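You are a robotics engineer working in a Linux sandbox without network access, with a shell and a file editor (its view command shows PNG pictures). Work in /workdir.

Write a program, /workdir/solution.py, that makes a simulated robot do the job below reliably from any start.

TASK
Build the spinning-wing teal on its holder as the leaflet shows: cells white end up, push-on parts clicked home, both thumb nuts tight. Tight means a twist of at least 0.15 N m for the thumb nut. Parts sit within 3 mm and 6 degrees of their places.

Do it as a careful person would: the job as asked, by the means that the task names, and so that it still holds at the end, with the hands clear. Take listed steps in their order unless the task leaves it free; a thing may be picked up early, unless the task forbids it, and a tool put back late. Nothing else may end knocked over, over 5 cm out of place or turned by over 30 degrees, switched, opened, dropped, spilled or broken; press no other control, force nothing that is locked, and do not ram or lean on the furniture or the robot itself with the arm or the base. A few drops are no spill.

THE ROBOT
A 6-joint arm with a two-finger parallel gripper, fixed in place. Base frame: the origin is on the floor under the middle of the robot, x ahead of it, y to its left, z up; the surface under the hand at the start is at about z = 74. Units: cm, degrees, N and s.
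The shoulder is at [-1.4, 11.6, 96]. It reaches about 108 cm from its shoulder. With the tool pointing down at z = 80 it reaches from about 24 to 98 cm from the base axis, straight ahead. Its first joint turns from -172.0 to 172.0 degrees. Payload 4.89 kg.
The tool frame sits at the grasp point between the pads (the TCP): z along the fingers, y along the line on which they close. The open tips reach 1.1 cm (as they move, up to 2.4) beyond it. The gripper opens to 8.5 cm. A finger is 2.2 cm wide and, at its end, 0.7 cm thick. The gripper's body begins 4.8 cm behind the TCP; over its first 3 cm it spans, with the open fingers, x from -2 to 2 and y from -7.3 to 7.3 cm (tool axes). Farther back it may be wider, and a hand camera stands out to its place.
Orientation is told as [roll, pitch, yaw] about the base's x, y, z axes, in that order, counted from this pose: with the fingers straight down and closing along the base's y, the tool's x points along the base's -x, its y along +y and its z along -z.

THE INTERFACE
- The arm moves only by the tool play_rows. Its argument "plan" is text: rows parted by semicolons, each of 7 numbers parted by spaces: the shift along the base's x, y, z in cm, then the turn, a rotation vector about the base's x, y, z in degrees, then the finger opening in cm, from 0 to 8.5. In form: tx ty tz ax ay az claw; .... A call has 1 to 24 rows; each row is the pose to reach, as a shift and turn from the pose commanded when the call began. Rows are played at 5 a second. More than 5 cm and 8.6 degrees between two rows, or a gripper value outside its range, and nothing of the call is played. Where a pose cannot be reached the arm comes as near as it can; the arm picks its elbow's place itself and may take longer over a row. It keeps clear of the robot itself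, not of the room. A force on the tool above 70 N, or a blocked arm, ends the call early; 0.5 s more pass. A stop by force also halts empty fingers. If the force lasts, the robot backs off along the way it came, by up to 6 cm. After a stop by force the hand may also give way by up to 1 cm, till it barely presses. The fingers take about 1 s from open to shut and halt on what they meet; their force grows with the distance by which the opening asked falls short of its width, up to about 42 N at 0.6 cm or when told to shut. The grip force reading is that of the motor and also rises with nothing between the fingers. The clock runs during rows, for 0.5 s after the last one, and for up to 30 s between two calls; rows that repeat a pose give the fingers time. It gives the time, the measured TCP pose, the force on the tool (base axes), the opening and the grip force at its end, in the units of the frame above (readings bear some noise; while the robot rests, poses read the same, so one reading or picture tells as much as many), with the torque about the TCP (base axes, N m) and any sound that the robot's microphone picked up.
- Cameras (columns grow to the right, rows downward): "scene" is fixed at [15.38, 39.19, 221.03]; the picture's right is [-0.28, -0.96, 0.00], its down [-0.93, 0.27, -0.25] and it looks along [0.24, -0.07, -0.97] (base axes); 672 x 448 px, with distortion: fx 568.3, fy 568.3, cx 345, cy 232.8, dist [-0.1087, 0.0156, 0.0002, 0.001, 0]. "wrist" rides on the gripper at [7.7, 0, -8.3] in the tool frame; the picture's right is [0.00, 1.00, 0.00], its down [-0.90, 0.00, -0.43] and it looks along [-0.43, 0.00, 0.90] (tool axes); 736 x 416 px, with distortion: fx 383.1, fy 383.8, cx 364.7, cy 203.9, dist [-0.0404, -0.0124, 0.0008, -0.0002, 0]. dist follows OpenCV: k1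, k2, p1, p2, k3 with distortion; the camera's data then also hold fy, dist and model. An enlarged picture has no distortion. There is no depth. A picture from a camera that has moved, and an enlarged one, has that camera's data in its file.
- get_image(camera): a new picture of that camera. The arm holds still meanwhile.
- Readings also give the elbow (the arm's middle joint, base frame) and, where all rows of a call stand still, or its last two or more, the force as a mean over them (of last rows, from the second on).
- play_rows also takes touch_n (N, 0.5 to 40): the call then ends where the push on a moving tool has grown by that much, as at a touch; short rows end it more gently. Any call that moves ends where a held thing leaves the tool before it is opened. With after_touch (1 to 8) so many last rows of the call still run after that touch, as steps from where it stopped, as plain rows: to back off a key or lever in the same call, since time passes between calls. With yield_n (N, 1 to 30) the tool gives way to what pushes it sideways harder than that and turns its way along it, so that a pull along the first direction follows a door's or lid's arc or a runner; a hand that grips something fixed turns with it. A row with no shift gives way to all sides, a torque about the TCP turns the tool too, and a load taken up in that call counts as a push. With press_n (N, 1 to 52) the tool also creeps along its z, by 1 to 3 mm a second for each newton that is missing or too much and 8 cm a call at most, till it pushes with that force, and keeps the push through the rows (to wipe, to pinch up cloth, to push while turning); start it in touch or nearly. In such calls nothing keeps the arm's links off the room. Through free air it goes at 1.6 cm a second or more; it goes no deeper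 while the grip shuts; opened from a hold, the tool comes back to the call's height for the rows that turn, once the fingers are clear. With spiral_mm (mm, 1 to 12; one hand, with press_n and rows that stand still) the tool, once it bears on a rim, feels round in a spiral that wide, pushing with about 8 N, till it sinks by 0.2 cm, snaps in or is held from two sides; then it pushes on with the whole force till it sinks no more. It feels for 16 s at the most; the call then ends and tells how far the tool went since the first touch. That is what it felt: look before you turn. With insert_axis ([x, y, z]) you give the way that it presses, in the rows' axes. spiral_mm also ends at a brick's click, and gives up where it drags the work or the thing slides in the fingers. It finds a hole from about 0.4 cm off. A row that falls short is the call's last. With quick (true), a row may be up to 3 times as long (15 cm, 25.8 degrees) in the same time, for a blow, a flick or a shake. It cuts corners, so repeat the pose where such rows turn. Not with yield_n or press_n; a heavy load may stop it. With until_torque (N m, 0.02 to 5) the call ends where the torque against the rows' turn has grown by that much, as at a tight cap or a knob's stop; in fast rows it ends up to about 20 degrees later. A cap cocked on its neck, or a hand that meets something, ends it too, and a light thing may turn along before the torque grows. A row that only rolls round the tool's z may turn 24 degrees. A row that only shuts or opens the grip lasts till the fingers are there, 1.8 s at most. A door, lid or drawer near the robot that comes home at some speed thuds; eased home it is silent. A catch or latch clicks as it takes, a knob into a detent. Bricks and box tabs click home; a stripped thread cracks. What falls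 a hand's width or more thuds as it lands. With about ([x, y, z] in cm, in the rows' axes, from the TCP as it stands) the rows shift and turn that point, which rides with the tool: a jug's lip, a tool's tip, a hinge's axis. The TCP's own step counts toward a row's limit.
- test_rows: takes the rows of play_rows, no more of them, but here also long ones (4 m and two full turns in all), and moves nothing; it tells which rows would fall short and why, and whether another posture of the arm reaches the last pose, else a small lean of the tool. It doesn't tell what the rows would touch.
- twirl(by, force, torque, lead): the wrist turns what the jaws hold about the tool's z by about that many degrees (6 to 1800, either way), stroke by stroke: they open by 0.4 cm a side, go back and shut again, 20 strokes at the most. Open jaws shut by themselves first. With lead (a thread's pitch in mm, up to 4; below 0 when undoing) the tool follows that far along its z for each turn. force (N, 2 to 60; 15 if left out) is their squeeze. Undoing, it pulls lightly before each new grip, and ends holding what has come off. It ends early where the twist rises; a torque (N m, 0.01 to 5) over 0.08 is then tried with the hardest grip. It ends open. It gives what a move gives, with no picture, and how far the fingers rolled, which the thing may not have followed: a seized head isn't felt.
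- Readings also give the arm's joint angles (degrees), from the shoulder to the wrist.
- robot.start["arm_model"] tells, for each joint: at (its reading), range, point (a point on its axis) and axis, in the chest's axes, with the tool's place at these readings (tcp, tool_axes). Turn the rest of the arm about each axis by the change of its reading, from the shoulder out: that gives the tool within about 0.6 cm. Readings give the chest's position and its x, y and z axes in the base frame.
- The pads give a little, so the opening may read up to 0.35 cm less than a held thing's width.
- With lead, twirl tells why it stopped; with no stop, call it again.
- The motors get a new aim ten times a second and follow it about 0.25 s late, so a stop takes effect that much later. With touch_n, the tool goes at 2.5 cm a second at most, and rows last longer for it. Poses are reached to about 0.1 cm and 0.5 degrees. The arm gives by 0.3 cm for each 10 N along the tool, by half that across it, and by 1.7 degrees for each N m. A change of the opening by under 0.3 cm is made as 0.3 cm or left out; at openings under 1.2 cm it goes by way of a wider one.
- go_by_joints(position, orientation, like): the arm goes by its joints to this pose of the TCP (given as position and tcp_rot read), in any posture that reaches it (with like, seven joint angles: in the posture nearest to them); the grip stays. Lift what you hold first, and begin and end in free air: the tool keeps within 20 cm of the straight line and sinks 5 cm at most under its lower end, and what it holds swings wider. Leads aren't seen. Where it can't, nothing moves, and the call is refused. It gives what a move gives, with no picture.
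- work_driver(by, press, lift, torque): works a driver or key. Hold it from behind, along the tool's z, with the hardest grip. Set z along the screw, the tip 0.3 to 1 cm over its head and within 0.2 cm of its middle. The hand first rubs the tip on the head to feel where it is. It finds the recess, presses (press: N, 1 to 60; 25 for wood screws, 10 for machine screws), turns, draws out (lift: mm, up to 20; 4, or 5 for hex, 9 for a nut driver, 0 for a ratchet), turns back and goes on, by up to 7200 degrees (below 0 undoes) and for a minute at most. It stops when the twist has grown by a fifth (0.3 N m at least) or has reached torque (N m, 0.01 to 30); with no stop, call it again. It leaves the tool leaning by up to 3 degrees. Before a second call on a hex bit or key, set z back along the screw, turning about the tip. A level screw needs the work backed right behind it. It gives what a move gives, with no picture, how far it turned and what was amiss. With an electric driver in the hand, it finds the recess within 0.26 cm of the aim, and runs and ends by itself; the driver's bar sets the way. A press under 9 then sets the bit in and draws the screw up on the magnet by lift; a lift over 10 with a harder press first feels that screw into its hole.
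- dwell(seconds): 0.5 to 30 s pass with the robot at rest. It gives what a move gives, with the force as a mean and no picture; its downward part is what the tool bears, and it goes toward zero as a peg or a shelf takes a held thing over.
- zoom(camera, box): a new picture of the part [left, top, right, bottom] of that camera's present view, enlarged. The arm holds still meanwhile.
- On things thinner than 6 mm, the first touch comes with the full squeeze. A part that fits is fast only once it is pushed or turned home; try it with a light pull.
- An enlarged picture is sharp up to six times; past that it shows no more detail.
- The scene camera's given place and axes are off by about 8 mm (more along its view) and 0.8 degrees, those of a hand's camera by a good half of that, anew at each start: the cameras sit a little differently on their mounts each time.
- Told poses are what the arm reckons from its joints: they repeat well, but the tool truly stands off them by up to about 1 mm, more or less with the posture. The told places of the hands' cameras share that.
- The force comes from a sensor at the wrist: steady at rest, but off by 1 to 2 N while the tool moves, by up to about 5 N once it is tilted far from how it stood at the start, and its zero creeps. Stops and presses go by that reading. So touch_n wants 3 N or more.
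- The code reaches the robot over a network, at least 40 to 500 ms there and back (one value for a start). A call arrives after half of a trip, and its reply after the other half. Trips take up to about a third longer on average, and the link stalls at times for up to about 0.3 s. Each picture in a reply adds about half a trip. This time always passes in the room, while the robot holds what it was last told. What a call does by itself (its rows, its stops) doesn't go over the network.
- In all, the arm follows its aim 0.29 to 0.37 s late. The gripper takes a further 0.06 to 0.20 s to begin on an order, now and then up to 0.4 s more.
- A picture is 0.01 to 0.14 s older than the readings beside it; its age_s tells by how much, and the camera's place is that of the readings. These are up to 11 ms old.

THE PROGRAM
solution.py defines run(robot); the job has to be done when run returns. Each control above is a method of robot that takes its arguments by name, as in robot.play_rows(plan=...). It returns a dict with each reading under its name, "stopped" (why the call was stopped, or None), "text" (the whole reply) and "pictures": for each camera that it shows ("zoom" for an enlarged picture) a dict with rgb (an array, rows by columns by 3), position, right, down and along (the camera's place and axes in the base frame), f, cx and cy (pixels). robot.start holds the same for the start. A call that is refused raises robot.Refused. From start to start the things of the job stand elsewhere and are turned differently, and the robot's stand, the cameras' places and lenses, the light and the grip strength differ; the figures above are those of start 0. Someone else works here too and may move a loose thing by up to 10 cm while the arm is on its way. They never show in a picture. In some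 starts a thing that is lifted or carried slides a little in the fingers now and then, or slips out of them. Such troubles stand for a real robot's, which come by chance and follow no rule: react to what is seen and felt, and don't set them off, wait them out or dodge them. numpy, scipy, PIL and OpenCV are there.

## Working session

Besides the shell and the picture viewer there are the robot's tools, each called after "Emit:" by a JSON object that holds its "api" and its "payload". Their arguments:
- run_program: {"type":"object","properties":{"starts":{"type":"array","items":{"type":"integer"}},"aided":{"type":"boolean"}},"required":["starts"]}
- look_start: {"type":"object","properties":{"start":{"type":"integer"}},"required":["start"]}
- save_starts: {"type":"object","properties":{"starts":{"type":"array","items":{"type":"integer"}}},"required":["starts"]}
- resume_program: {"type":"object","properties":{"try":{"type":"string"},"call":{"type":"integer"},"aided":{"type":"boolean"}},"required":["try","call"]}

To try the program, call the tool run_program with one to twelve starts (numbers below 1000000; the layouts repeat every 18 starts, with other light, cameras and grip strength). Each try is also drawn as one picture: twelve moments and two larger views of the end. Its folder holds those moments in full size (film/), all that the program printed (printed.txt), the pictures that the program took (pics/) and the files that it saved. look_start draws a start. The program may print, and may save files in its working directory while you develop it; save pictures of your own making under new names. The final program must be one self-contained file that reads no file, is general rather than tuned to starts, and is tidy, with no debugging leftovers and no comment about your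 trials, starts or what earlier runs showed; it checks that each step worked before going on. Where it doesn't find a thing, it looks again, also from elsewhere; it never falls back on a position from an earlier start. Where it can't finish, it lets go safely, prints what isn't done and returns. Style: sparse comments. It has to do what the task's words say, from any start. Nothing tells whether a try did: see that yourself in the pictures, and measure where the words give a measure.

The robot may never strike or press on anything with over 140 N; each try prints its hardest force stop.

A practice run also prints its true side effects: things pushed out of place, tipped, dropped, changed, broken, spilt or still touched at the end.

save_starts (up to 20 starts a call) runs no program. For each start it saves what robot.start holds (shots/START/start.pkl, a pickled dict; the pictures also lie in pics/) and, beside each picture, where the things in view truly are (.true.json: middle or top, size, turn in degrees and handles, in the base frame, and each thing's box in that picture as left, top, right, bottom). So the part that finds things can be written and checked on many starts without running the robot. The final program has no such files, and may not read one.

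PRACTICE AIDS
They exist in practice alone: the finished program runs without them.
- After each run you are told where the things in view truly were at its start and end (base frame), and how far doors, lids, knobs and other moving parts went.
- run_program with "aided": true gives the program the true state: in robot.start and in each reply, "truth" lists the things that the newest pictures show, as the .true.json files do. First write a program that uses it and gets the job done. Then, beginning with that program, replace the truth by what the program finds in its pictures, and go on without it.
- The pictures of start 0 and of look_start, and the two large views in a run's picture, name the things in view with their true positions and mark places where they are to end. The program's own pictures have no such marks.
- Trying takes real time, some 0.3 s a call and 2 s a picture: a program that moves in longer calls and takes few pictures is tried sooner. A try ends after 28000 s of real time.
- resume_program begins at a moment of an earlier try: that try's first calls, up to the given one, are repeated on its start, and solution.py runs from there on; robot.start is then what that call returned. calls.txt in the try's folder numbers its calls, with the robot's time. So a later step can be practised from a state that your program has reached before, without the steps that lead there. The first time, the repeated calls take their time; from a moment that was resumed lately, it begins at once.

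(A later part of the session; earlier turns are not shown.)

```bash
cd /workdir && cat dev/see.py
```

```text
from parts import *
note = lambda *a: None  # dev

# Ranges of lightness, red to green and blue to green, as log ratios to the table's own colour.
COLOURS = {
    'table': ((-0.5, 0.15), (-0.04, 0.04), (-0.09, 0.03)),
    'pale': ((-0.4, 0.8), (-0.16, 0.07), (0.06, 0.3)),
    'paper': ((-0.9, 0.4), (-0.06, 0.09), (0.045, 0.25)),
    'white': ((-0.2, 0.9), (-0.18, 0.06), (0.055, 0.36)),
    'blue': ((-2.4, -0.4), (-1.2, -0.12), (0.28, 1.2)),
    'black': ((-2.8, -0.75), (-0.1, 0.12), (-0.3, 0.26)),
    'dark': ((-2.8, -0.55), (-0.1, 0.18), (-0.45, 0.26)),
    'brown': ((-1.5, -0.35), (0.01, 0.17), (-0.3, 0.1)),
    'rust': ((-1.7, -0.55), (0.38, 0.8), (-0.95, -0.12)),
    'red': ((-1.1, -0.05), (0.6, 1.4), (-0.6, 0.2)),
    'orange': ((-0.9, 0.1), (0.3, 0.66), (-1.5, -0.18)),
    'yellow': ((-1.1, 0.2), (0.0, 0.26), (-1.8, -0.38)),
    'green': ((-0.8, 0.0), (-1.2, -0.33), (-0.35, 0.05)),
    'olive': ((-1.9, -0.35), (-0.36, -0.09), (-0.6, 0.02)),
}
ROUGH, FINE = (0.7, 0.45, 0.3, 0.2, 0.12), (0.2, 0.12, 0.08, 0.05, 0.05)
Item = namedtuple('Item', 'shape pose slack carried', defaults=[False])


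def first(pair):
    return pair[0]


def radians(slack):
    return np.r_[slack[:3], np.radians(slack[3:])]


def measure(view, shape, pose, reach):
    """Edge points, how far (cm) the picture's edges lie from them, the way that tells, and how clear they are."""
    step = np.clip(0.8 * reach, 0.1, 0.3) * (1.6 if np.ptp(shape.vertices, axis=0).max() > 12 else 1)
    P, uv, normal, weight, scale = view.outline(shape, pose, step)
    if len(P) == 0:
        return P, weight, P, weight, weight, reach
    reach = max(reach, 1.8 / np.median(scale))
    offset, strength = view.edges_near(uv, normal, reach * np.median(scale))
    W, C = apply(pose, P), view.camera
    depth = (W - C[:3, 3]) @ C[:3, 2]
    way = np.column_stack([normal, -((uv - view.centre) * normal).sum(1) / view.f]) @ C[:3, :3].T
    return W, offset * depth / view.f, way, weight, np.clip((strength - 0.012) / 0.04, 0, 1), reach


def adjust(items, views, reaches, mount_slack=None):
    """Moves the items, and the camera's mount if it has slack, till their edges lie on those in the views.

    A slack tells how far a pose may be off, in cm and degrees, in base axes or, for carried items, tool axes.
    Returns the poses, the share of each item's edges that was found, and the mount."""
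    slack = np.concatenate([radians(i.slack) for i in items] + [radians(mount_slack or [1e-4] * 6)])
    pivots = [shift(*apply(i.pose, i.shape.middle)) for i in items]
    x, mount = np.zeros(len(slack)), views[0].mount
    poses, scores = [i.pose for i in items], []
    for reach in reaches:
        rows, scores = [], []
        for n, (item, pose) in enumerate(zip(items, poses)):
            found = total = 0.0
            for view in views:
                frame = view.tool if item.carried else np.eye(4)
                W, d, way, weight, clear, width = measure(view, item.shape, frame @ pose, reach)
                J, C = np.zeros((len(W), len(x))), view.camera
                a, b = way @ frame[:3, :3], way @ C[:3, :3]
                lever = apply(inv(frame), W) - apply(pose, item.shape.middle)
                J[:, 6 * n:6 * n + 6] = np.hstack([a, np.cross(lever, a)])
                J[:, -6:] = -np.hstack([b, np.cross(apply(inv(C), W), b)])
                trust = weight * clear * 25 / (25 + weight.sum()) / (width / 3) ** 2
                rows.append((J, d, trust, np.full(len(d), width / 2.5)))
                found, total = found + weight @ (clear * (abs(d) < 0.6 * width)), total + weight.sum()
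            scores.append(found / (total + 3))
        J, d, trust, width = (np.concatenate(c) for c in zip(*rows))
        step = np.zeros(len(x))
        for soft in (2.0, 1.4, 1.0, 1.0):
            w = trust / (1 + ((d - J @ step) / (soft * width)) ** 2) ** 2
            step = np.linalg.solve(J.T @ (w[:, None] * J) + np.diag(slack ** -2), J.T @ (w * d) - x / slack ** 2)
        x += step
        poses = [c @ twist(x[6 * n:6 * n + 6]) @ inv(c) @ i.pose for n, (i, c) in enumerate(zip(items, pivots))]
        for view in views if mount_slack else []:
            view.mount = mount @ twist(x[-6:])
    return poses, scores, views[0].mount


def fit(shape, pose, views, slack, reaches=FINE, carried=False):
    poses, scores, _ = adjust([Item(shape, pose, slack, carried)], views, reaches)
    return poses[0], scores[0]


def scan(shape, pose, view, spans, carried=False):
    """The pose, on a grid of these spans (cm, degrees) round the given one, that best meets the view's edges."""
    frame = view.tool if carried else np.eye(4)
    P, uv, normal, weight, scale = view.outline(shape, frame @ pose, 0.2)
    if len(P) < 10:
        return pose
    keep = np.random.default_rng(0).choice(len(P), 220, p=weight / weight.sum())
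    middle = apply(pose, shape.middle)
    P, normal, spans = apply(pose, P[keep]) - middle, normal[keep] @ [1, 1j], radians(spans)
    sizes = spans * np.repeat([1, np.linalg.norm(P, axis=1).mean()], 3)
    grain = max(0.02, 0.8 / np.median(scale), (np.prod(2 * sizes[sizes > 0]) / 6000) ** (1 / (sizes > 0).sum()))
    grid = np.stack(np.meshgrid(*[np.linspace(-s, s, 2 * int(k / grain + 0.5) + 1) * (k > grain / 2)
                                  for s, k in zip(spans, sizes)]), -1).reshape(-1, 6)
    moved = P @ Rotation.from_rotvec(grid[:, 3:]).as_matrix().transpose(0, 2, 1) + grid[:, None, :3] + middle
    met = view.at(view.grain(0.35 * grain * np.median(scale)), apply(frame, moved)) @ np.conj(normal) ** 2
    return shift(*middle) @ twist(grid[met.real.argmax()]) @ shift(*-middle) @ pose


def fill(canvas, uv, value):
    corners = cv2.convexHull(np.round(np.clip(uv, -4000, 4000) * 8).astype(np.int32))
    cv2.fillConvexPoly(canvas, corners, value, shift=3)


def likelier(shape, pose, other, view):
    """Near 1 if the corners of an orange part's outline are cut as at pose, and near -1 if as at the other pose."""
    ways = ring(0, 0, 0, 1, 120)[:, :2]
    A, B = (view.project(apply(T, shape.vertices)) for T in (pose, other))
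    mask, rim = np.zeros(view.rgb.shape[:2], np.uint8), np.ones((15, 15), np.uint8)
    fill(mask, A, 1)
    warm, inner, outer = view.tone[..., 0] / view.tone[..., 2], cv2.erode(mask, rim) > 0, cv2.dilate(mask, rim) > 0
    if not inner.any():
        return 0.0
    level = (np.percentile(warm[inner], 10) + np.median(warm[outer & (mask == 0)])) / 2
    seen, a, b = ((P @ ways.T).max(0, initial=-1e4) for P in (np.argwhere(outer & (warm > level))[:, ::-1], A, B))
    corner = A[(A @ ways.T).argmax(0)] - A.mean(0)
    terms = np.column_stack([(a - b) / 2, np.ones(len(a)), ways, ways * corner[:, :1], ways * corner[:, 1:]])
    return np.linalg.lstsq(terms, seen - (a + b) / 2, rcond=None)[0][0]


class Colours:
    """Where each colour shows in a view, less what the hand and known things cover.

    The table's tint, if not given, is taken from the picture round middle."""

    def __init__(self, view, middle, tint=None):
        self.view, self.free, self.maps = view, np.ones(view.rgb.shape[:2], np.float32), {}
        self.cover(*view.blockers[0], 5)
        x = np.log(cv2.GaussianBlur(view.rgb.astype(np.float32), (0, 0), 0.8) + 12)
        x = np.dstack([x.mean(2), x[..., 0] - x[..., 1], x[..., 2] - x[..., 1]])
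        v, u = (k.ravel() for k in np.mgrid[2:view.size[1]:6, 2:view.size[0]:6])
        away = np.linalg.norm((view.on_plane(np.column_stack([u, v]), TABLE)[:, :2] - middle) / [1, 2.4], axis=1)
        away[self.free[v, u] == 0] = np.inf
        table = x[v, u][away <= max(19.0, np.percentile(away, 15))]
        table = table[table[:, 0] > np.median(table[:, 0]) - 0.2]
        self.tint = np.median(table, axis=0) if tint is None else tint
        self.logs = x - self.tint

    def __getitem__(self, paint):
        if paint not in self.maps:
            low, high = np.array(COLOURS[paint], np.float32).T
            outside = np.maximum(low - self.logs, self.logs - high) / np.float32([0.15, 0.03, 0.03])
            self.maps[paint] = np.clip(1 - outside, 0, 1).prod(2) * self.free
        return self.maps[paint]

    def cover(self, shape, pose, margin=1, paints=None):
        mask = np.zeros(self.free.shape, np.uint8)
        for solid in (s for s in shape.solids if paints is None or s.paint in paints):
            fill(mask, self.view.project(apply(pose, solid.points)), 1)
        self.free[cv2.dilate(mask, np.ones((2 * margin + 1,) * 2, np.uint8)) > 0] = 0
        self.maps = {paint: shows * self.free for paint, shows in self.maps.items()}

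    def scale(self, p):
        return self.view.f / np.linalg.norm(p - self.view.camera[:3, 3])

    def patches(self, paint, radius):
        """How much a patch of this paint and about this radius (pixels) stands out at each pixel."""
        return cv2.GaussianBlur(self[paint], (0, 0), 0.6 * radius) - 0.8 * cv2.blur(self[paint], (int(4 * radius),) * 2)

    def spots(self, paint, radius, count):
        """The pixels where a patch of this paint and about this radius (cm) stands out most."""
        r = radius * self.scale(self.view.on_plane(self.view.centre, TABLE))
        level = self.patches(paint, r)
        v, u = np.nonzero((level == cv2.dilate(level, np.ones((int(2 * r) + 1,) * 2, np.uint8))) & (level > 0.12))
        return np.column_stack([u, v])[np.argsort(-level[v, u])[:count]]

    def odds(self, paint, radius):
        """The log odds at each pixel that it shows a thing of this paint and radius (pixels), not its surroundings."""
        usual = np.clip(cv2.blur(self[paint], (int(5 * radius),) * 2), 0.1, 0.8)
        return (self[paint] * np.log(0.8 / usual) + (1 - self[paint]) * np.log(0.2 / (1 - usual))) * self.free

    def match(self, shape, pose, reach):
        """Slides the shape's painted likeness over the view; the best score, and the pose that gives it."""
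        view, eye = self.view, apply(inv(pose), self.view.camera[:3, 3])
        layers = [(s.points, s.paint) for s in sorted(shape.solids, key=lambda s: -np.linalg.norm(s.middle - eye))]
        layers += [(pts, paint) for pts, paint, normal in shape.patches if (eye - pts[0]) @ normal > 0]
        layers = [(view.project(apply(pose, pts)), paint) for pts, paint in layers]
        painted = np.vstack([uv for uv, paint in layers if paint] or [uv for uv, _ in layers])
        middle = apply(pose, shape.middle)
        scale = self.scale(middle)
        rim, reach = int(0.5 * scale) + 2, int(reach * scale) + 1
        low, high = np.floor(painted.min(0)).astype(int) - rim, np.ceil(painted.max(0)).astype(int) + rim
        if (high - low).max() > 1200:
            return 0.0, pose
        names, labels = [None] + shape.paints, np.zeros((high - low)[::-1], np.uint8)
        for uv, paint in layers:
            fill(labels, uv - low, names.index(paint) + 1)
        around = (cv2.dilate(np.uint8(labels > 1), np.ones((2 * rim - 1,) * 2, np.uint8)) > 0) & (labels == 0)

        def mean(image, mask):
            window = cv2.warpAffine(image, np.float32([[1, 0, reach - low[0]], [0, 1, reach - low[1]]]),
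                                    tuple(int(k) for k in high - low + 2 * reach), flags=cv2.INTER_NEAREST)
            return cv2.matchTemplate(window, np.float32(mask), cv2.TM_CCORR) / max(mask.sum(), 1)

        areas = np.array([(labels == k + 2).sum() for k in range(len(shape.paints))])
        level = sum(w * mean(self[paint], labels == k + 2)
                    for k, (paint, w) in enumerate(zip(shape.paints, areas ** 0.5 / max(1, (areas ** 0.5).sum()))))
        level = level - 0.6 * mean(self[shape.paints[areas.argmax()]], around)
        _, score, _, at = cv2.minMaxLoc(level)
        return score, shift(*view.on_plane(view.project(middle) + at - reach, middle[2]) - middle) @ pose


def resting(shape, attitude, x=0.0, y=0.0):
    """The pose of the shape on the table, turned and lifted by attitude, with its middle over x, y."""
    middle, low = apply(attitude, shape.middle), (shape.vertices @ attitude[2, :3]).min()
    return shift(x - middle[0], y - middle[1], TABLE - low) @ attitude


def spun(shape, pose, yaw):
    about = shift(*apply(pose, shape.middle))
    return about @ turn('z', yaw) @ inv(about) @ pose


def candidates(kind, colours, rests):
    """Likely poses of this kind of part in one view, with their scores."""
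    shape, out = kind.shape, []
    for paint, uv in [(paint, uv) for paint in kind.marks for uv in colours.spots(paint, kind.spot, 5)]:
        marks = [s.middle for s in shape.solids if s.paint == paint] + [p[0].mean(0) for p in shape.patches if p[1] == paint]
        for rest in rests:
            tried = []
            for yaw in [0] if kind.round and abs(rest[2, 2]) > 0.9 else range(0, 360, 15):
                pose = resting(shape, turn('z', yaw) @ rest)
                mark = apply(pose, np.mean(marks, axis=0))
                pose = shift(*colours.view.on_plane(uv, mark[2]) - mark) @ pose
                tried.append(colours.match(shape, pose, 0.7 * kind.spot + 0.6))
            out.append(max(tried, key=first))
    return [t for t in out if t[0] > 0.3]


def search(kind, colours, rests, together=False):
    """A score from 0 to 1 for the best pose of this kind of part in one view or all together, and that pose."""
    shape, best = kind.shape, (0.0, None)
    found = sorted(((*t, c) for c in colours for t in candidates(kind, c, rests)), key=first, reverse=True)
    for rough, start, c in found[:4 + 2 * len(rests)]:
        for end in (0, 180) if rough > 0.8 * best[0] else ():
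            score, pose = c.match(shape, spun(shape, start, end), 1.5)
            if score > 0.75 * rough:
                span = 0.3 * kind.spot + 0.3
                pose = scan(shape, pose, c.view, (span, span, 0, 0, 0, 14))
                judges = colours if together else [c]
                pose, edges = fit(shape, pose, [j.view for j in judges], kind.slack, ROUGH[2 - together:])
                score = max(0.0, np.mean([j.match(shape, pose, 0.1)[0] for j in judges]))
                best = max(best, (score ** 0.35 * edges ** 0.65, pose), key=first)
    return best


def peaks(kind, colours, near, reach):
    """The paints and points, on the table or above it, at which the views agree on one of this kind's colours."""
    across, out = np.linspace(-reach, reach, 61), []
    grid = np.stack(np.meshgrid(near[0] + across, near[1] + across, TABLE + np.arange(0.5, 14, 0.5)), -1)
    for paint in kind.shape.paints:
        level = sum(c.view.at(c.patches(paint, kind.spot * c.scale(near)), grid) for c in colours)
        top = (level == maximum_filter(level, (int(60 / reach) + 1,) * 2 + (7,))) & (level > 0.2)
        out += [(paint, p) for p in grid[top][np.argsort(-level[top])[:4]]]
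    return out


def tumble(kind, colours, near, reach):
    """Poses in any attitude and at any height that explain the colours near a point, the likeliest first."""
    shape, rng, found, rows = kind.shape, np.random.default_rng(0), [], np.arange(24)
    odds = [(c.view, paint, c.odds(paint, kind.spot * c.scale(near))) for c in colours for paint in shape.paints]

    def likeness(R, t):
        total = 0
        for view, paint, image in odds:
            P, N = (shape.dots[paint][0] - shape.middle) @ R.swapaxes(-1, -2) + t[..., None, :], shape.dots[paint][1]
            facing = (unit(view.camera[:3, 3] - t)[..., None, :] @ R)[..., 0, :] @ N.T
            total = total + (np.maximum(facing, 0) * view.at(image, P)).sum(-1)
        return total - 1e3 * (t[..., 2] + (R[..., 2, :] @ (shape.skin[::8] - shape.middle).T).min(-1) < TABLE - 0.6)

    for paint, point in peaks(kind, colours, near, reach):
        R = Rotation.random(1200, rng).as_matrix()
        t = point - (R @ (rng.choice(shape.dots[paint][0], len(R)) - shape.middle)[..., None])[..., 0]
        keep = np.argsort(-likeness(R, t))[rows]
        R, t = R[keep], t[keep]
        for spread in np.geomspace(0.4, 0.05, 14):
            steps = spread * rng.normal(size=(len(rows), 16, 6)) * np.linspace(0, 1, 16)[:, None]
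            R = Rotation.from_rotvec(steps[..., 3:].reshape(-1, 3)).as_matrix().reshape(-1, 16, 3, 3) @ R[:, None]
            t = t[:, None] + steps[..., :3] * kind.spot
            level = likeness(R, t)
            R, t = R[rows, level.argmax(1)], t[rows, level.argmax(1)]
        found += zip(level.max(1), R, t)
    return [placed(R, t - R @ shape.middle) for level, R, t in sorted(found, key=first, reverse=True) if level > 0]


def search_anyhow(kind, colours, near, reach, guesses):
    """As search, for a part that may lie on other things or in an odd way."""
    shape, tried, best = kind.shape, [], (0.0, None)
    for pose in guesses + tumble(kind, colours, near, reach):
        if len(tried) < 14 and all(kind.distance(pose, other) > 0.2 + 0.2 * shape.radius for other in tried):
            tried.append(pose)
            pose, edges = fit(shape, pose, [c.view for c in colours], (1, 1, 1, 15, 15, 15), ROUGH[1:] + FINE[2:])
            score = max(0.0, np.mean([c.match(shape, pose, 0.1)[0] for c in colours]))
            note('try', score, edges, pose)  # dev
            best = max(best, (score ** 0.35 * edges ** 0.65, pose), key=first)
    return best


def find_leaflet(colours, holder):
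    """The pose of the leaflet's foot, where paper meets table somewhere behind the holder."""
    sheet = [(0.36 * z, y, z) for y in np.linspace(-20.5, 20.5, 22) for z in (0.3, 0.9)]
    sheet += [(0.36 * z, y, z) for y in (-20.5, 20.5) for z in range(2, 8)]
    beside = [(x, y, 0) for y in np.linspace(-20.5, 20.5, 22) for x in (-0.5, -1.1)]
    beside += [(0.36 * z, y, z) for y in (-23, 23) for z in range(2, 8)]
    grid = np.stack(np.meshgrid(np.arange(10, 32, 0.5), np.arange(-20, 20, 1.0), 0), -1).reshape(-1, 3) + holder[:3, 3]
    best = (0.0, None)
    for yaw in range(-16, 17, 2):
        P = apply(turn('z', yaw), sheet + beside) + grid[:, None]
        shows = sum(c.view.at(c['paper'] - 0.5 * c.free, P) for c in colours)
        level = np.clip(shows, -0.5, 0.5) @ np.repeat([1, -1], len(sheet)) / len(sheet)
        best = max(best, (level.max(), shift(*grid[level.argmax()]) @ turn('z', yaw)), key=first)
    return best
```

```bash
cd /workdir && cat /tmp/a.py; cat dev/load.py dev/after.py dev/om.py dev/oms.py dev/ed.py dev/build.py dev/sum.py
```

```text
import sys; sys.path.insert(0,'/workdir/dev')
from load import *
j=state('041_start138'); print('leaf',devlog.show(j.leaflet))
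ims=[]
for run in ('041_start138','041_start141','041_start145'):
    j=state(run,30); W=[p.pose for p in j.parts[-2:]]; print([devlog.show(w) for w in W],devlog.show(j.holder.pose))
    c=j.holder.pose[:3,3]+(-7,-33,0); V=views_of(run,j,0)[:6]
    for v in sorted(V,key=lambda v:np.linalg.norm(v.project(c)-v.centre))[:1]:
        x,y=np.meshgrid(np.arange(-16,16,1/14),np.arange(-16,16,1/14)); P=np.stack([x+c[0],y+c[1],0*x+74.4],-1); uv=v.project(P).astype(np.float32)
        im=cv2.remap(v.rgb[:,:,::-1].copy(),uv[...,0],uv[...,1],1)
        for k in range(-15,16,5): cv2.line(im,(0,(k+16)*14),(8,(k+16)*14),(255,0,255)); cv2.line(im,((k+16)*14,0),((k+16)*14,8),(255,0,255))
        ims.append(im)
top=np.hstack(ims); L=[cv2.resize(cv2.imread(f'/workdir/runs/041_start136/o{k}.jpg'),(448,253)) for k in map(int,sys.argv[1:])]
cv2.imwrite('/workdir/pics/m.png',np.vstack([top,np.hstack(L[:3]),np.hstack(L[3:])]))
"""offline state from a run: job from a checkpoint, views from its pictures"""
import sys,json; sys.path.insert(0,'/workdir/dev')
from mock import *
from after import zooms
import glob,re,cv2
def P4(p,r):
    T=shift(*p); T[:3,:3]=Rotation.from_rotvec(r,degrees=True).as_matrix(); return T
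def state(run,n=1e9):
    d='/workdir/runs/'+run; c=max(k for k in (int(re.search(r'cp(\d+)',f).group(1)) for f in glob.glob(d+'/cp*.pkl')) if k<=n)
    cp=pickle.load(open(f'{d}/cp{c}.pkl','rb'))
    j=M(int(run.split('start')[1])%18); j.__dict__.update(cp['rest']); j.holder.__dict__.update(cp['holder']); j.arm.__dict__.update(cp['arm'])
    for p,x in zip(j.parts,cp['parts']): p.__dict__.update({k:v for k,v in x.items() if k!='name'})
    j.was=None if cp['held'] is None else j.parts[cp['held']]; j.arm.holding=0
    return j
def views_of(run,j,a,b=1e9):
    out=[]
    for c,f in zooms('/workdir/runs/'+run):
        if a<c<=b:
            pic=json.load(open(f[:-3]+'json')); pic['rgb']=cv2.imread(f)[:,:,::-1].copy()
            told=shift(*pic['position']); told[:3,:3]=Rotation.from_matrix(np.column_stack([pic['right'],pic['down'],pic['along']])).as_matrix()
            tool=told@inv(MOUNT); tool[:3,3]-=np.median(j.arm.biases,axis=0)
            out.append(View(pic,tool,j.arm.mount,[(hand_shape(8.5),tool)])); out[-1].n=c
    return out
"""pictures after the last slip: python3 dev/after.py RUN k starts..."""
import cv2,glob,re,sys,numpy as np
def zooms(d):
    calls=[int(l.split()[0]) for l in open(d+'/log.txt') if re.match(r'\d+ zoom',l)]
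    P=sorted(glob.glob(d+'/pics/*zoom*.png'),key=lambda p:int(re.search(r'pics/(\d+)',p).group(1)))
    return list(zip(calls,P))
if __name__=='__main__':
    ims=[]
    for s in sys.argv[3:]:
        d=f'/workdir/runs/{sys.argv[1]}_start{s}'
        n=int([l for l in open(d+'/notes.txt') if 'SLIPPED' in l][-1].split()[0])
        f=[p for c,p in zooms(d) if c>n][int(sys.argv[2])]
        im=cv2.imread(f); im=(255*(im/255.)**0.75).astype(np.uint8); h,w=im.shape[:2]
        im=cv2.resize(im[h//8:h*7//8,w//4:w*3//4],(400,340)); cv2.putText(im,str(s),(4,20),0,0.7,(0,255,255),2); ims.append(im)
    ims+=[0*ims[0]]*(-len(ims)%4)
    cv2.imwrite('/workdir/pics/m.png',np.vstack([np.hstack(ims[i:i+4]) for i in range(0,len(ims),4)]))
import sys,cv2
sys.path.insert(0,'/workdir/dev')
from mont import mont
d=sys.argv[1]; idx=eval(sys.argv[2]); sc=float(sys.argv[3]) if len(sys.argv)>3 else 1
mont([cv2.imread(f'/workdir/runs/{d}/o{i}.jpg') for i in idx],int(round(2/sc)) if len(idx)>1 else 1,'/workdir/pics/m.png',sc)
"""python3 dev/oms.py RUN start:k,k start:k ..."""
import sys,cv2
sys.path.insert(0,'/workdir/dev')
from mont import mont
mont([cv2.imread(f'/workdir/runs/{sys.argv[1]}_start{a.split(":")[0]}/o{k}.jpg') for a in sys.argv[2:] for k in a.split(':')[1].split(',')],3,'/workdir/pics/m.png',0.66)
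def edit(f,*pairs):
    f='/workdir/dev/'+f; s=open(f).read()
    for a,b in zip(pairs[::2],pairs[1::2]):
        assert a in s,(f,a)
        s=s.replace(a,b)
    open(f,'w').write(s)
def between(f,a,b,new):
    f='/workdir/dev/'+f; s=open(f).read(); i=s.index(a); j=s.index(b,i) if b else len(s)
    open(f,'w').write(s[:i]+new+s[j:])
import re,sys
out=['"""Builds the spinning-wing teal on its holder.\n\nParts are found by colour and measured by fitting their edges in the pictures of the hand\'s camera. Poses are 4 x 4\nmatrices in cm. A part\'s seat is its pose in the frame of the belly shell, whose x points to the beak.\n"""']
for n,m in enumerate('geo parts see kinds arm plan bench job'.split()):
    L=[]
    for l in open(f'/workdir/dev/{m}.py').read().split('\n'):
        if l.endswith('# dev') or re.match(r'from (geo|parts|see|kinds|arm|plan|bench|job) import',l): continue
        if l.endswith('  # dedent'): l=l[4:-10]
        L.append(l)
    out.append('\n'.join(L).strip('\n'))
s=out[0]+'\n'+'\n\n\n'.join(out[1:])+'\n'
open(sys.argv[1] if len(sys.argv)>1 else '/workdir/solution.py','w').write(s)
compile(s,'solution','exec'); print(len(s.split('\n')),'lines')
"""summary of runs: python3 dev/sum.py 033"""
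import sys,glob,re
for d in sorted(glob.glob(f'/workdir/runs/{sys.argv[1]}_*')):
    L=open(d+'/notes.txt',errors='ignore').read().split('\n'); cur=''; ev=[]
    for l in L:
        m=re.match(r'\d+ held (.*?) [\d.]+ <',l)
        if m: cur=m.group(1).split()[-1][:4] if 'shell' not in m.group(1) else m.group(1)[:4]
        n=l.split(' ')[0]
        if 'SLIPPED' in l: ev.append(n+':~'+re.search('SLIPPED (.*?) <',l).group(1).replace(' shell','').split()[-1])
        elif re.search('STOPPED|TROUBLE|EXC|room for|FELL',l): ev.append(l[:70])
        elif ' MISS ' in l: ev.append(n+':MISS')
        elif ' trace ' in l: ev.append(n+':trace '+re.search(r' (\d\.\d+) ',l).group(1))
        elif ' spiral ' in l: ev.append(n+':spiral '+cur)
        elif ' press ' in l and cur!='tail': ev.append(n+':press '+cur)
        elif ' clicks ' in l: ev.append(l.split(' ',1)[1])
        m=re.match(r'\d+ (placed|locate|inspect|held) (.*?) ([\d.]+) [<N]',l)
        if m and float(m.group(3))<0.5: ev.append(f'{n}:{m.group(1)} {m.group(2)} {m.group(3)}')
    log=open(d+'/log.txt',errors='ignore').read()
    for w in ('pop','crack','out of r','leant'):
        if w in log: ev.append(w+'x%d'%log.count(w))
    print(d.split('_')[-1],'touch',sum(' touch ' in l for l in L),'tight',sum(' tight ' in l for l in L),'|','; '.join(dict.fromkeys(ev)))
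```

```bash
cd /workdir && grep -n "inspect\|trace" runs/041_start136/notes.txt | tail -24 | cut -c1-170; ls runs/041_start136/o*.jpg | wc -l; cat dev/parts.py
```

```text
274:510 trace receiver 0.39 <50.00 -0.83 75.83|32.2 29.4 33.7> #132
275:510 trace receiver 0.39 <50.00 -0.83 75.83|32.2 29.4 33.7> #133
276:510 trace receiver 0.39 <50.00 -0.83 75.83|32.2 29.4 33.7> #134
278:516 inspect receiver 0.32 <50.87 -1.17 77.99|158.7 6.0 27.5> #135
279:516 inspect receiver 0.32 <50.87 -1.17 77.99|158.7 6.0 27.5> #136
280:516 inspect receiver 0.32 <50.87 -1.17 77.99|158.7 6.0 27.5> #137
281:523 trace receiver 0.35 <52.62 1.55 80.72|-14.3 6.6 39.3> #138
282:523 trace receiver 0.35 <52.62 1.55 80.72|-14.3 6.6 39.3> #139
283:523 trace receiver 0.35 <52.62 1.55 80.72|-14.3 6.6 39.3> #140
285:529 inspect receiver 0.33 <51.82 -3.48 73.89|-35.7 -27.6 -44.9> #141
286:529 inspect receiver 0.33 <51.82 -3.48 73.89|-35.7 -27.6 -44.9> #142
287:529 inspect receiver 0.33 <51.82 -3.48 73.89|-35.7 -27.6 -44.9> #143
288:536 trace receiver 0.46 <49.57 -0.75 79.22|154.2 27.3 45.6> #144
289:536 trace receiver 0.46 <49.57 -0.75 79.22|154.2 27.3 45.6> #145
290:536 trace receiver 0.46 <49.57 -0.75 79.22|154.2 27.3 45.6> #146
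292:542 inspect receiver 0.32 <50.57 -3.39 75.47|-83.6 -56.6 -77.3> #147
293:542 inspect receiver 0.32 <50.57 -3.39 75.47|-83.6 -56.6 -77.3> #148
294:542 inspect receiver 0.32 <50.57 -3.39 75.47|-83.6 -56.6 -77.3> #149
295:549 trace receiver 0.00 None #150
296:549 trace receiver 0.00 None #151
297:549 trace receiver 0.00 None #152
298:556 trace receiver 0.00 None #153
299:556 trace receiver 0.00 None #154
300:556 trace receiver 0.00 None #155
155
from geo import *

HULL = (5.53, 5.76, 6.09, 5.93, 5.516, 5.5, 5.678, 5.79, 5.715)


def holder_shape():
    s = Shape().solid(box(-7.5, 7.5, -4, 4, 0, 0.35), 'olive', floor=0.2)
    s.solid(box(-4.46, 5.38, -2.11, 2.11, 3.42, 4), 'olive')
    s.solid(box(0.8, 3.2, -1.2, 1.2, 0.4, 3.4), edges=False)
    for x, y, z in rect(-6.495, 6.495, -3, 3, 0.55):
        s.line(ring(x, y, z, 0.41))
    s.solid(np.vstack([box(1.2, 2.8, -0.8, 0.8, 4, 4.67), rect(1.372, 2.628, -0.628, 0.628, 4.96)]), crease=25, floor=4.1)
    return s.line(ring(-3, 0, 4.9, 0.255)).patch(rect(1.3, 2.7, -0.7, 0.7, 4.96), 'pale')


def belly_shape():
    s, rim = Shape(), hull_line(HULL, 3.98)
    for a, b in ((2, 16), (18, 47), (49, 63)):
        s.line(rim[a:b], closed=False)
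    for g in (1, -1):
        for line in ([(5.38, 0), (5.38, 1.79), (3.59, 3.585), (2.24, 3.585), (2.24, 5.4)],
                     [(-8.59, 0), (-8.59, 1.79), (-6.8, 3.585), (0.55, 3.585), (0.55, 5.4)],
                     [(-9.02, 0), (-9.02, 1.36), (-13.1, 1.36)]):
            s.line(np.array([(x, g * y, 3.98) for x, y in line]), closed=False)
        for wall in ([(-9, 1.3), (-6.8, 3.6), (0.5, 3.6), (0.5, 5.5), (-9, 4.3)],
                     [(2.25, 3.6), (3.6, 3.6), (7, 0.2), (7, 5.2), (2.25, 5.5)],
                     [(-9, 1.4), (-9, 4.3), (-13.2, 1.4)]):
            s.solid(np.array([(x, g * y, z) for x, y in wall for z in (0.5, 3.98)]), edges=False)
        s.solid(lathe(-5.9, g * 2.5, (1.4, 0.3), (5.3, 0.3), (5.6, 0.155)), crease=50, floor=2)
    s.solid(box(5.4, 12.5, -3.5, 3.5, 0.5, 3.98), edges=False).solid(box(-9, -8.6, -2, 2, 0.5, 3.98), edges=False)
    s.solid(np.vstack([hull_line(HULL, 1.38, n=24) * [0.85, 0.85, 1], hull_line(HULL, 0, n=24) * [0.5, 0.5, 1]]), edges=False)
    for x, foot, top in ((6.6, 4, 8.87), (-10, 3.05, 7.69)):
        s.solid(lathe(x, 0, (foot, 0.27), (top - 0.15, 0.27), (top, 0.195)), crease=30, floor=foot + 0.1)
    for x0, x1, y, z in ((-0.23, 4.57, 1.49, 2.25), (-2.77, -1.39, 1.53, 2.2)):
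        s.line(rect(x0, x1, -y, y, z)).line(rect(x0 - 0.26, x1 + 0.26, -y - 0.26, y + 0.26, z))
        s.solid(box(x0 - 0.26, x1 + 0.26, -y - 0.26, y + 0.26, 1.4, z - 0.03), edges=False)
    for x in (-4.8, -7):
        s.line(ring(x, 0, 2.98, 0.886)).line(ring(x, 0, 2.98, 1.1)).solid(lathe(x, 0, (1.4, 1.1), (2.95, 1.1)), edges=False)
    cavity = mirrored([(5.38, 1.79), (3.59, 3.585), (-6.8, 3.585), (-8.59, 1.79)], 3.98)
    return s.patch(rim, 'pale').patch(cavity, 'dark').patch(rect(-13.2, -9, -1.36, 1.36, 3.98), None)


def back_shape():
    rim = hull_line(HULL, 0)[:31:-1]
    height = CubicSpline([-13.7, -12, -9, -5, 0, 5, 9, 12, 13.3], [0.8, 2.83, 4.18, 4.81, 4.96, 4.77, 4.05, 2.69, 1.02])

    def arc(x, top):
        h = float(height(x))
        a = np.linspace(0, np.arcsin(min(1, top / h) ** 1.2), 9)
        y, z = np.interp(x, rim[:, 0], rim[:, 1]) * np.cos(a) ** (1 / 1.2), h * np.sin(a) ** (1 / 1.2)
        return np.column_stack([np.full(18, x), np.r_[y, -y[::-1]], np.r_[z, z[::-1]]])

    s = Shape()
    for xs, top in (((-13.5, -13, -12.3, -11.3, -10, -8.5), 2.4), ((-8.5, -7, -5, -2.5, 0, 2.5, 5), 9),
                    ((5, 6.8, 8.5), 3.59), ((8.5, 10, 11.3, 12.3, 12.9), 1.78)):
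        s.solid(np.vstack([arc(x, top) for x in xs]), 'brown', crease=40)
    for x in (5.98, 6.8):
        band = arc(x, 3.59)
        s.line(band[:9], unit((0, 1, 0.6)), closed=False).line(band[9:], unit((0, -1, 0.6)), closed=False)
    s.line(ring(6.6, 0, 3.59, 0.35)).line(ring(-10, 0, 2.4, 0.35))
    s.solid(np.vstack([box(9.9, 10.88, -0.49, 0.49, 1.8, 3.02), rect(9.98, 10.8, -0.41, 0.41, 3.14)]), crease=25, floor=1.9)
    ends, middle = [(3.16, 0.84), (-5.11, 0.76)], [(2.4, 1.11), (-3.14, 1.11)]
    return s.solid(np.vstack([mirrored(ends + middle, 4.3), mirrored(ends, 4.62), mirrored(middle, 6.2)]),
                   'brown', crease=25, floor=4.4)


def motor_shape():
    s = Shape().solid(box(-1.49, 3.1, -1.39, 1.39, 0, 1.3), 'dark').solid(box(-1.4, 1.4, -1.4, 1.4, 1.3, 4.4, 0.2), 'red')
    s.solid(lathe(2.25, 0, (1.3, 0.81), (3.86, 0.81), (3.98, 0.7)), floor=1.4).patch(ring(2.25, 0, 3.98, 0.7), 'pale')
    for g in (1, -1):
        axle = shift(0, 0, 2.61) @ turn('x', -90 * g)
        s.solid(apply(axle, lathe(0, 0, (1.4, 0.395), (4.31, 0.395))))
        s.solid(apply(axle, lathe(0, 0, (4.31, 0.686), (6.19, 0.686))), 'yellow')
        s.line(apply(axle, ring(0, 0, 6.19, 0.294)), (0, g, 0))
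    return s


def receiver_shape():
    foot = mirrored([(0.49, 1.24), (0.44, 1.29), (-0.44, 1.29), (-0.49, 1.24)], 0)
    return Shape().solid(np.vstack([foot, box(-0.6, 0.6, -1.4, 1.4, 0.17, 4.6, 0.05)[:16], rect(-0.55, 0.55, -1.35, 1.35, 4.6)]),
                         'orange')


def cell_shape():
    s = Shape().solid(lathe(0, 0, (0, 0.81), (2.42, 0.81)), 'blue').solid(lathe(0, 0, (2.42, 0.828), (3.28, 0.828)), 'white')
    return s.solid(lathe(0, 0, (3.28, 0.3), (3.43, 0.3)), 'white', floor=3.3)


def bridge_shape():
    half = [(1.8, 1.2), (0.7, 3.095), (-0.7, 3.095), (-1.8, 1.2)]
    s = Shape().solid(np.vstack([mirrored(half, 0), mirrored(half, 1.11)]), 'yellow', crease=20)
    for y in (2.5, -2.5):
        s.line(ring(0, y, 1.11, 0.336)).line(ring(0, y, 0, 0.336), -UP)
    return s


def tail_shape():
    half = [(0.9, 1.305), (-4.42, 1.305), (-5.41, 0.87), (-5.8, 0.3)]
    s = Shape().solid(np.vstack([mirrored(half, 0), mirrored(half, 0.9)]), 'dark')
    return s.line(ring(0, 0, 0.9, 0.348)).line(ring(0, 0, 0, 0.348), -UP)


def nut_shape():
    s = Shape().solid(lathe(0, 0, (0.41, 1.21), (1.51, 1.21)), 'black').solid(lathe(0, 0, (0, 0.7), (0.41, 0.7)), 'black')
    return s.line(ring(0, 0, 1.51, 0.33)).line(ring(0, 0, 0, 0.33), -UP)


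def head_shape():
    ball = lathe(0, 0, *[(np.sin(a), np.cos(a)) for a in np.radians(np.linspace(-82, 82, 14))])[:, [0, 2, 1]]
    s = Shape().solid(ball * [2.6, 1.73, 1.89] + [0.87, 0, 3.39], 'rust')
    s.solid(np.vstack([ring(0, 0, 0, 1.595, 24), ring(0.35, 0, 3, 1.43, 24)]), 'rust')
    s.solid(np.array([(x, g * y, z) for x, y, top in ((2.8, 0.71, 3.68), (5.52, 0.64, 2.8), (6.03, 0.55, 2.65))
                      for g in (1, -1) for z in (2.33, top)]), 'dark')
    for g in (1, -1):
        s.solid(ball[::3] * 0.28 + [1.77, g * 1.43, 3.9], crease=60)
    return s.line(rect(-0.55, 0.55, -0.55, 0.55, 0), -UP)


def wing_shape():
    s = Shape().solid(box(-4, 0, -0.8, 0.8, -0.8, 0.7, 0.2), 'black')
    s.solid(apply(turn('y', 90), lathe(0, 0, (0, 0.255), (1.2, 0.255), (1.5, 0.12))))
    half = [(-2.62, 1.19), (-5.5, 3.4), (-11, 3.8), (-15.5, 2.39), (-17.17, 0)]
    s.solid(np.vstack([mirrored(half, 0.11), mirrored(half, -0.13)]), 'brown')
    green = rect(-10.51, -6, -1.41, 1.41, 0.17)
    return s.line(green).patch(green, 'green')


def leaflet_shape():
    return Shape().solid(np.vstack([rect(-0.7, 20, -22, 22, 0), rect(8.7, 10.6, -22, 22, 27)]))


def tip_reach(gap):
    """How far the finger tips stand beyond the TCP at this opening."""
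    return np.sqrt(5.715 ** 2 - (gap / 2 - 0.6) ** 2) - 3.295


@lru_cache(maxsize=64)
def hand_shape(gap):
    s, tip, inner = Shape(), tip_reach(gap) + 0.04, gap / 2 + 0.012
    side = [(1.095, tip - 3.74)] + [(0.61 + 0.485 * np.cos(a), tip - 0.485 + 0.485 * np.sin(a))
                                    for a in np.linspace(0, np.pi / 2, 5)]
    for g in (1, -1):
        s.solid(np.array([(m * x, g * (inner + t), z) for x, z in side for m in (1, -1) for t in (0, 0.66)]))
        s.solid(box(-0.7, 0.7, g * (inner + 0.6), g * (inner + 1.55), tip - 4, tip - 0.7), edges=False)
        s.solid(np.vstack([rect(-1.4, 1.4, g * inner, g * (inner + 2), tip - 3.7),
                           rect(-1.4, 1.4, g * (inner + 2), g * (inner + 3.6), tip - 4.6),
                           rect(-2, 2, g * 0.6, g * 7.3, -7.5)]), edges=False)
    return s


def body_shape():
    """The gripper behind its fingers, the wrist, the camera and the box across from it."""
    s = Shape().solid(box(-2, 2, -7.4, 7.4, -9.5, -4.8)).solid(lathe(0, 0, (-8, 2.6), (-9.8, 3.8), (-15, 4.2), (-30, 5.5)))
    side = [(6.4, -9), (8.5, -8), (9.8, -10.5), (7.6, -11.7), (3.5, -13), (3.5, -11)]
    return s.solid(np.array([(x, y, z) for x, z in side for y in (-3.7, 3.7)])).solid(box(-5.5, -3, -1.8, 1.8, -12.2, -7.9))
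```

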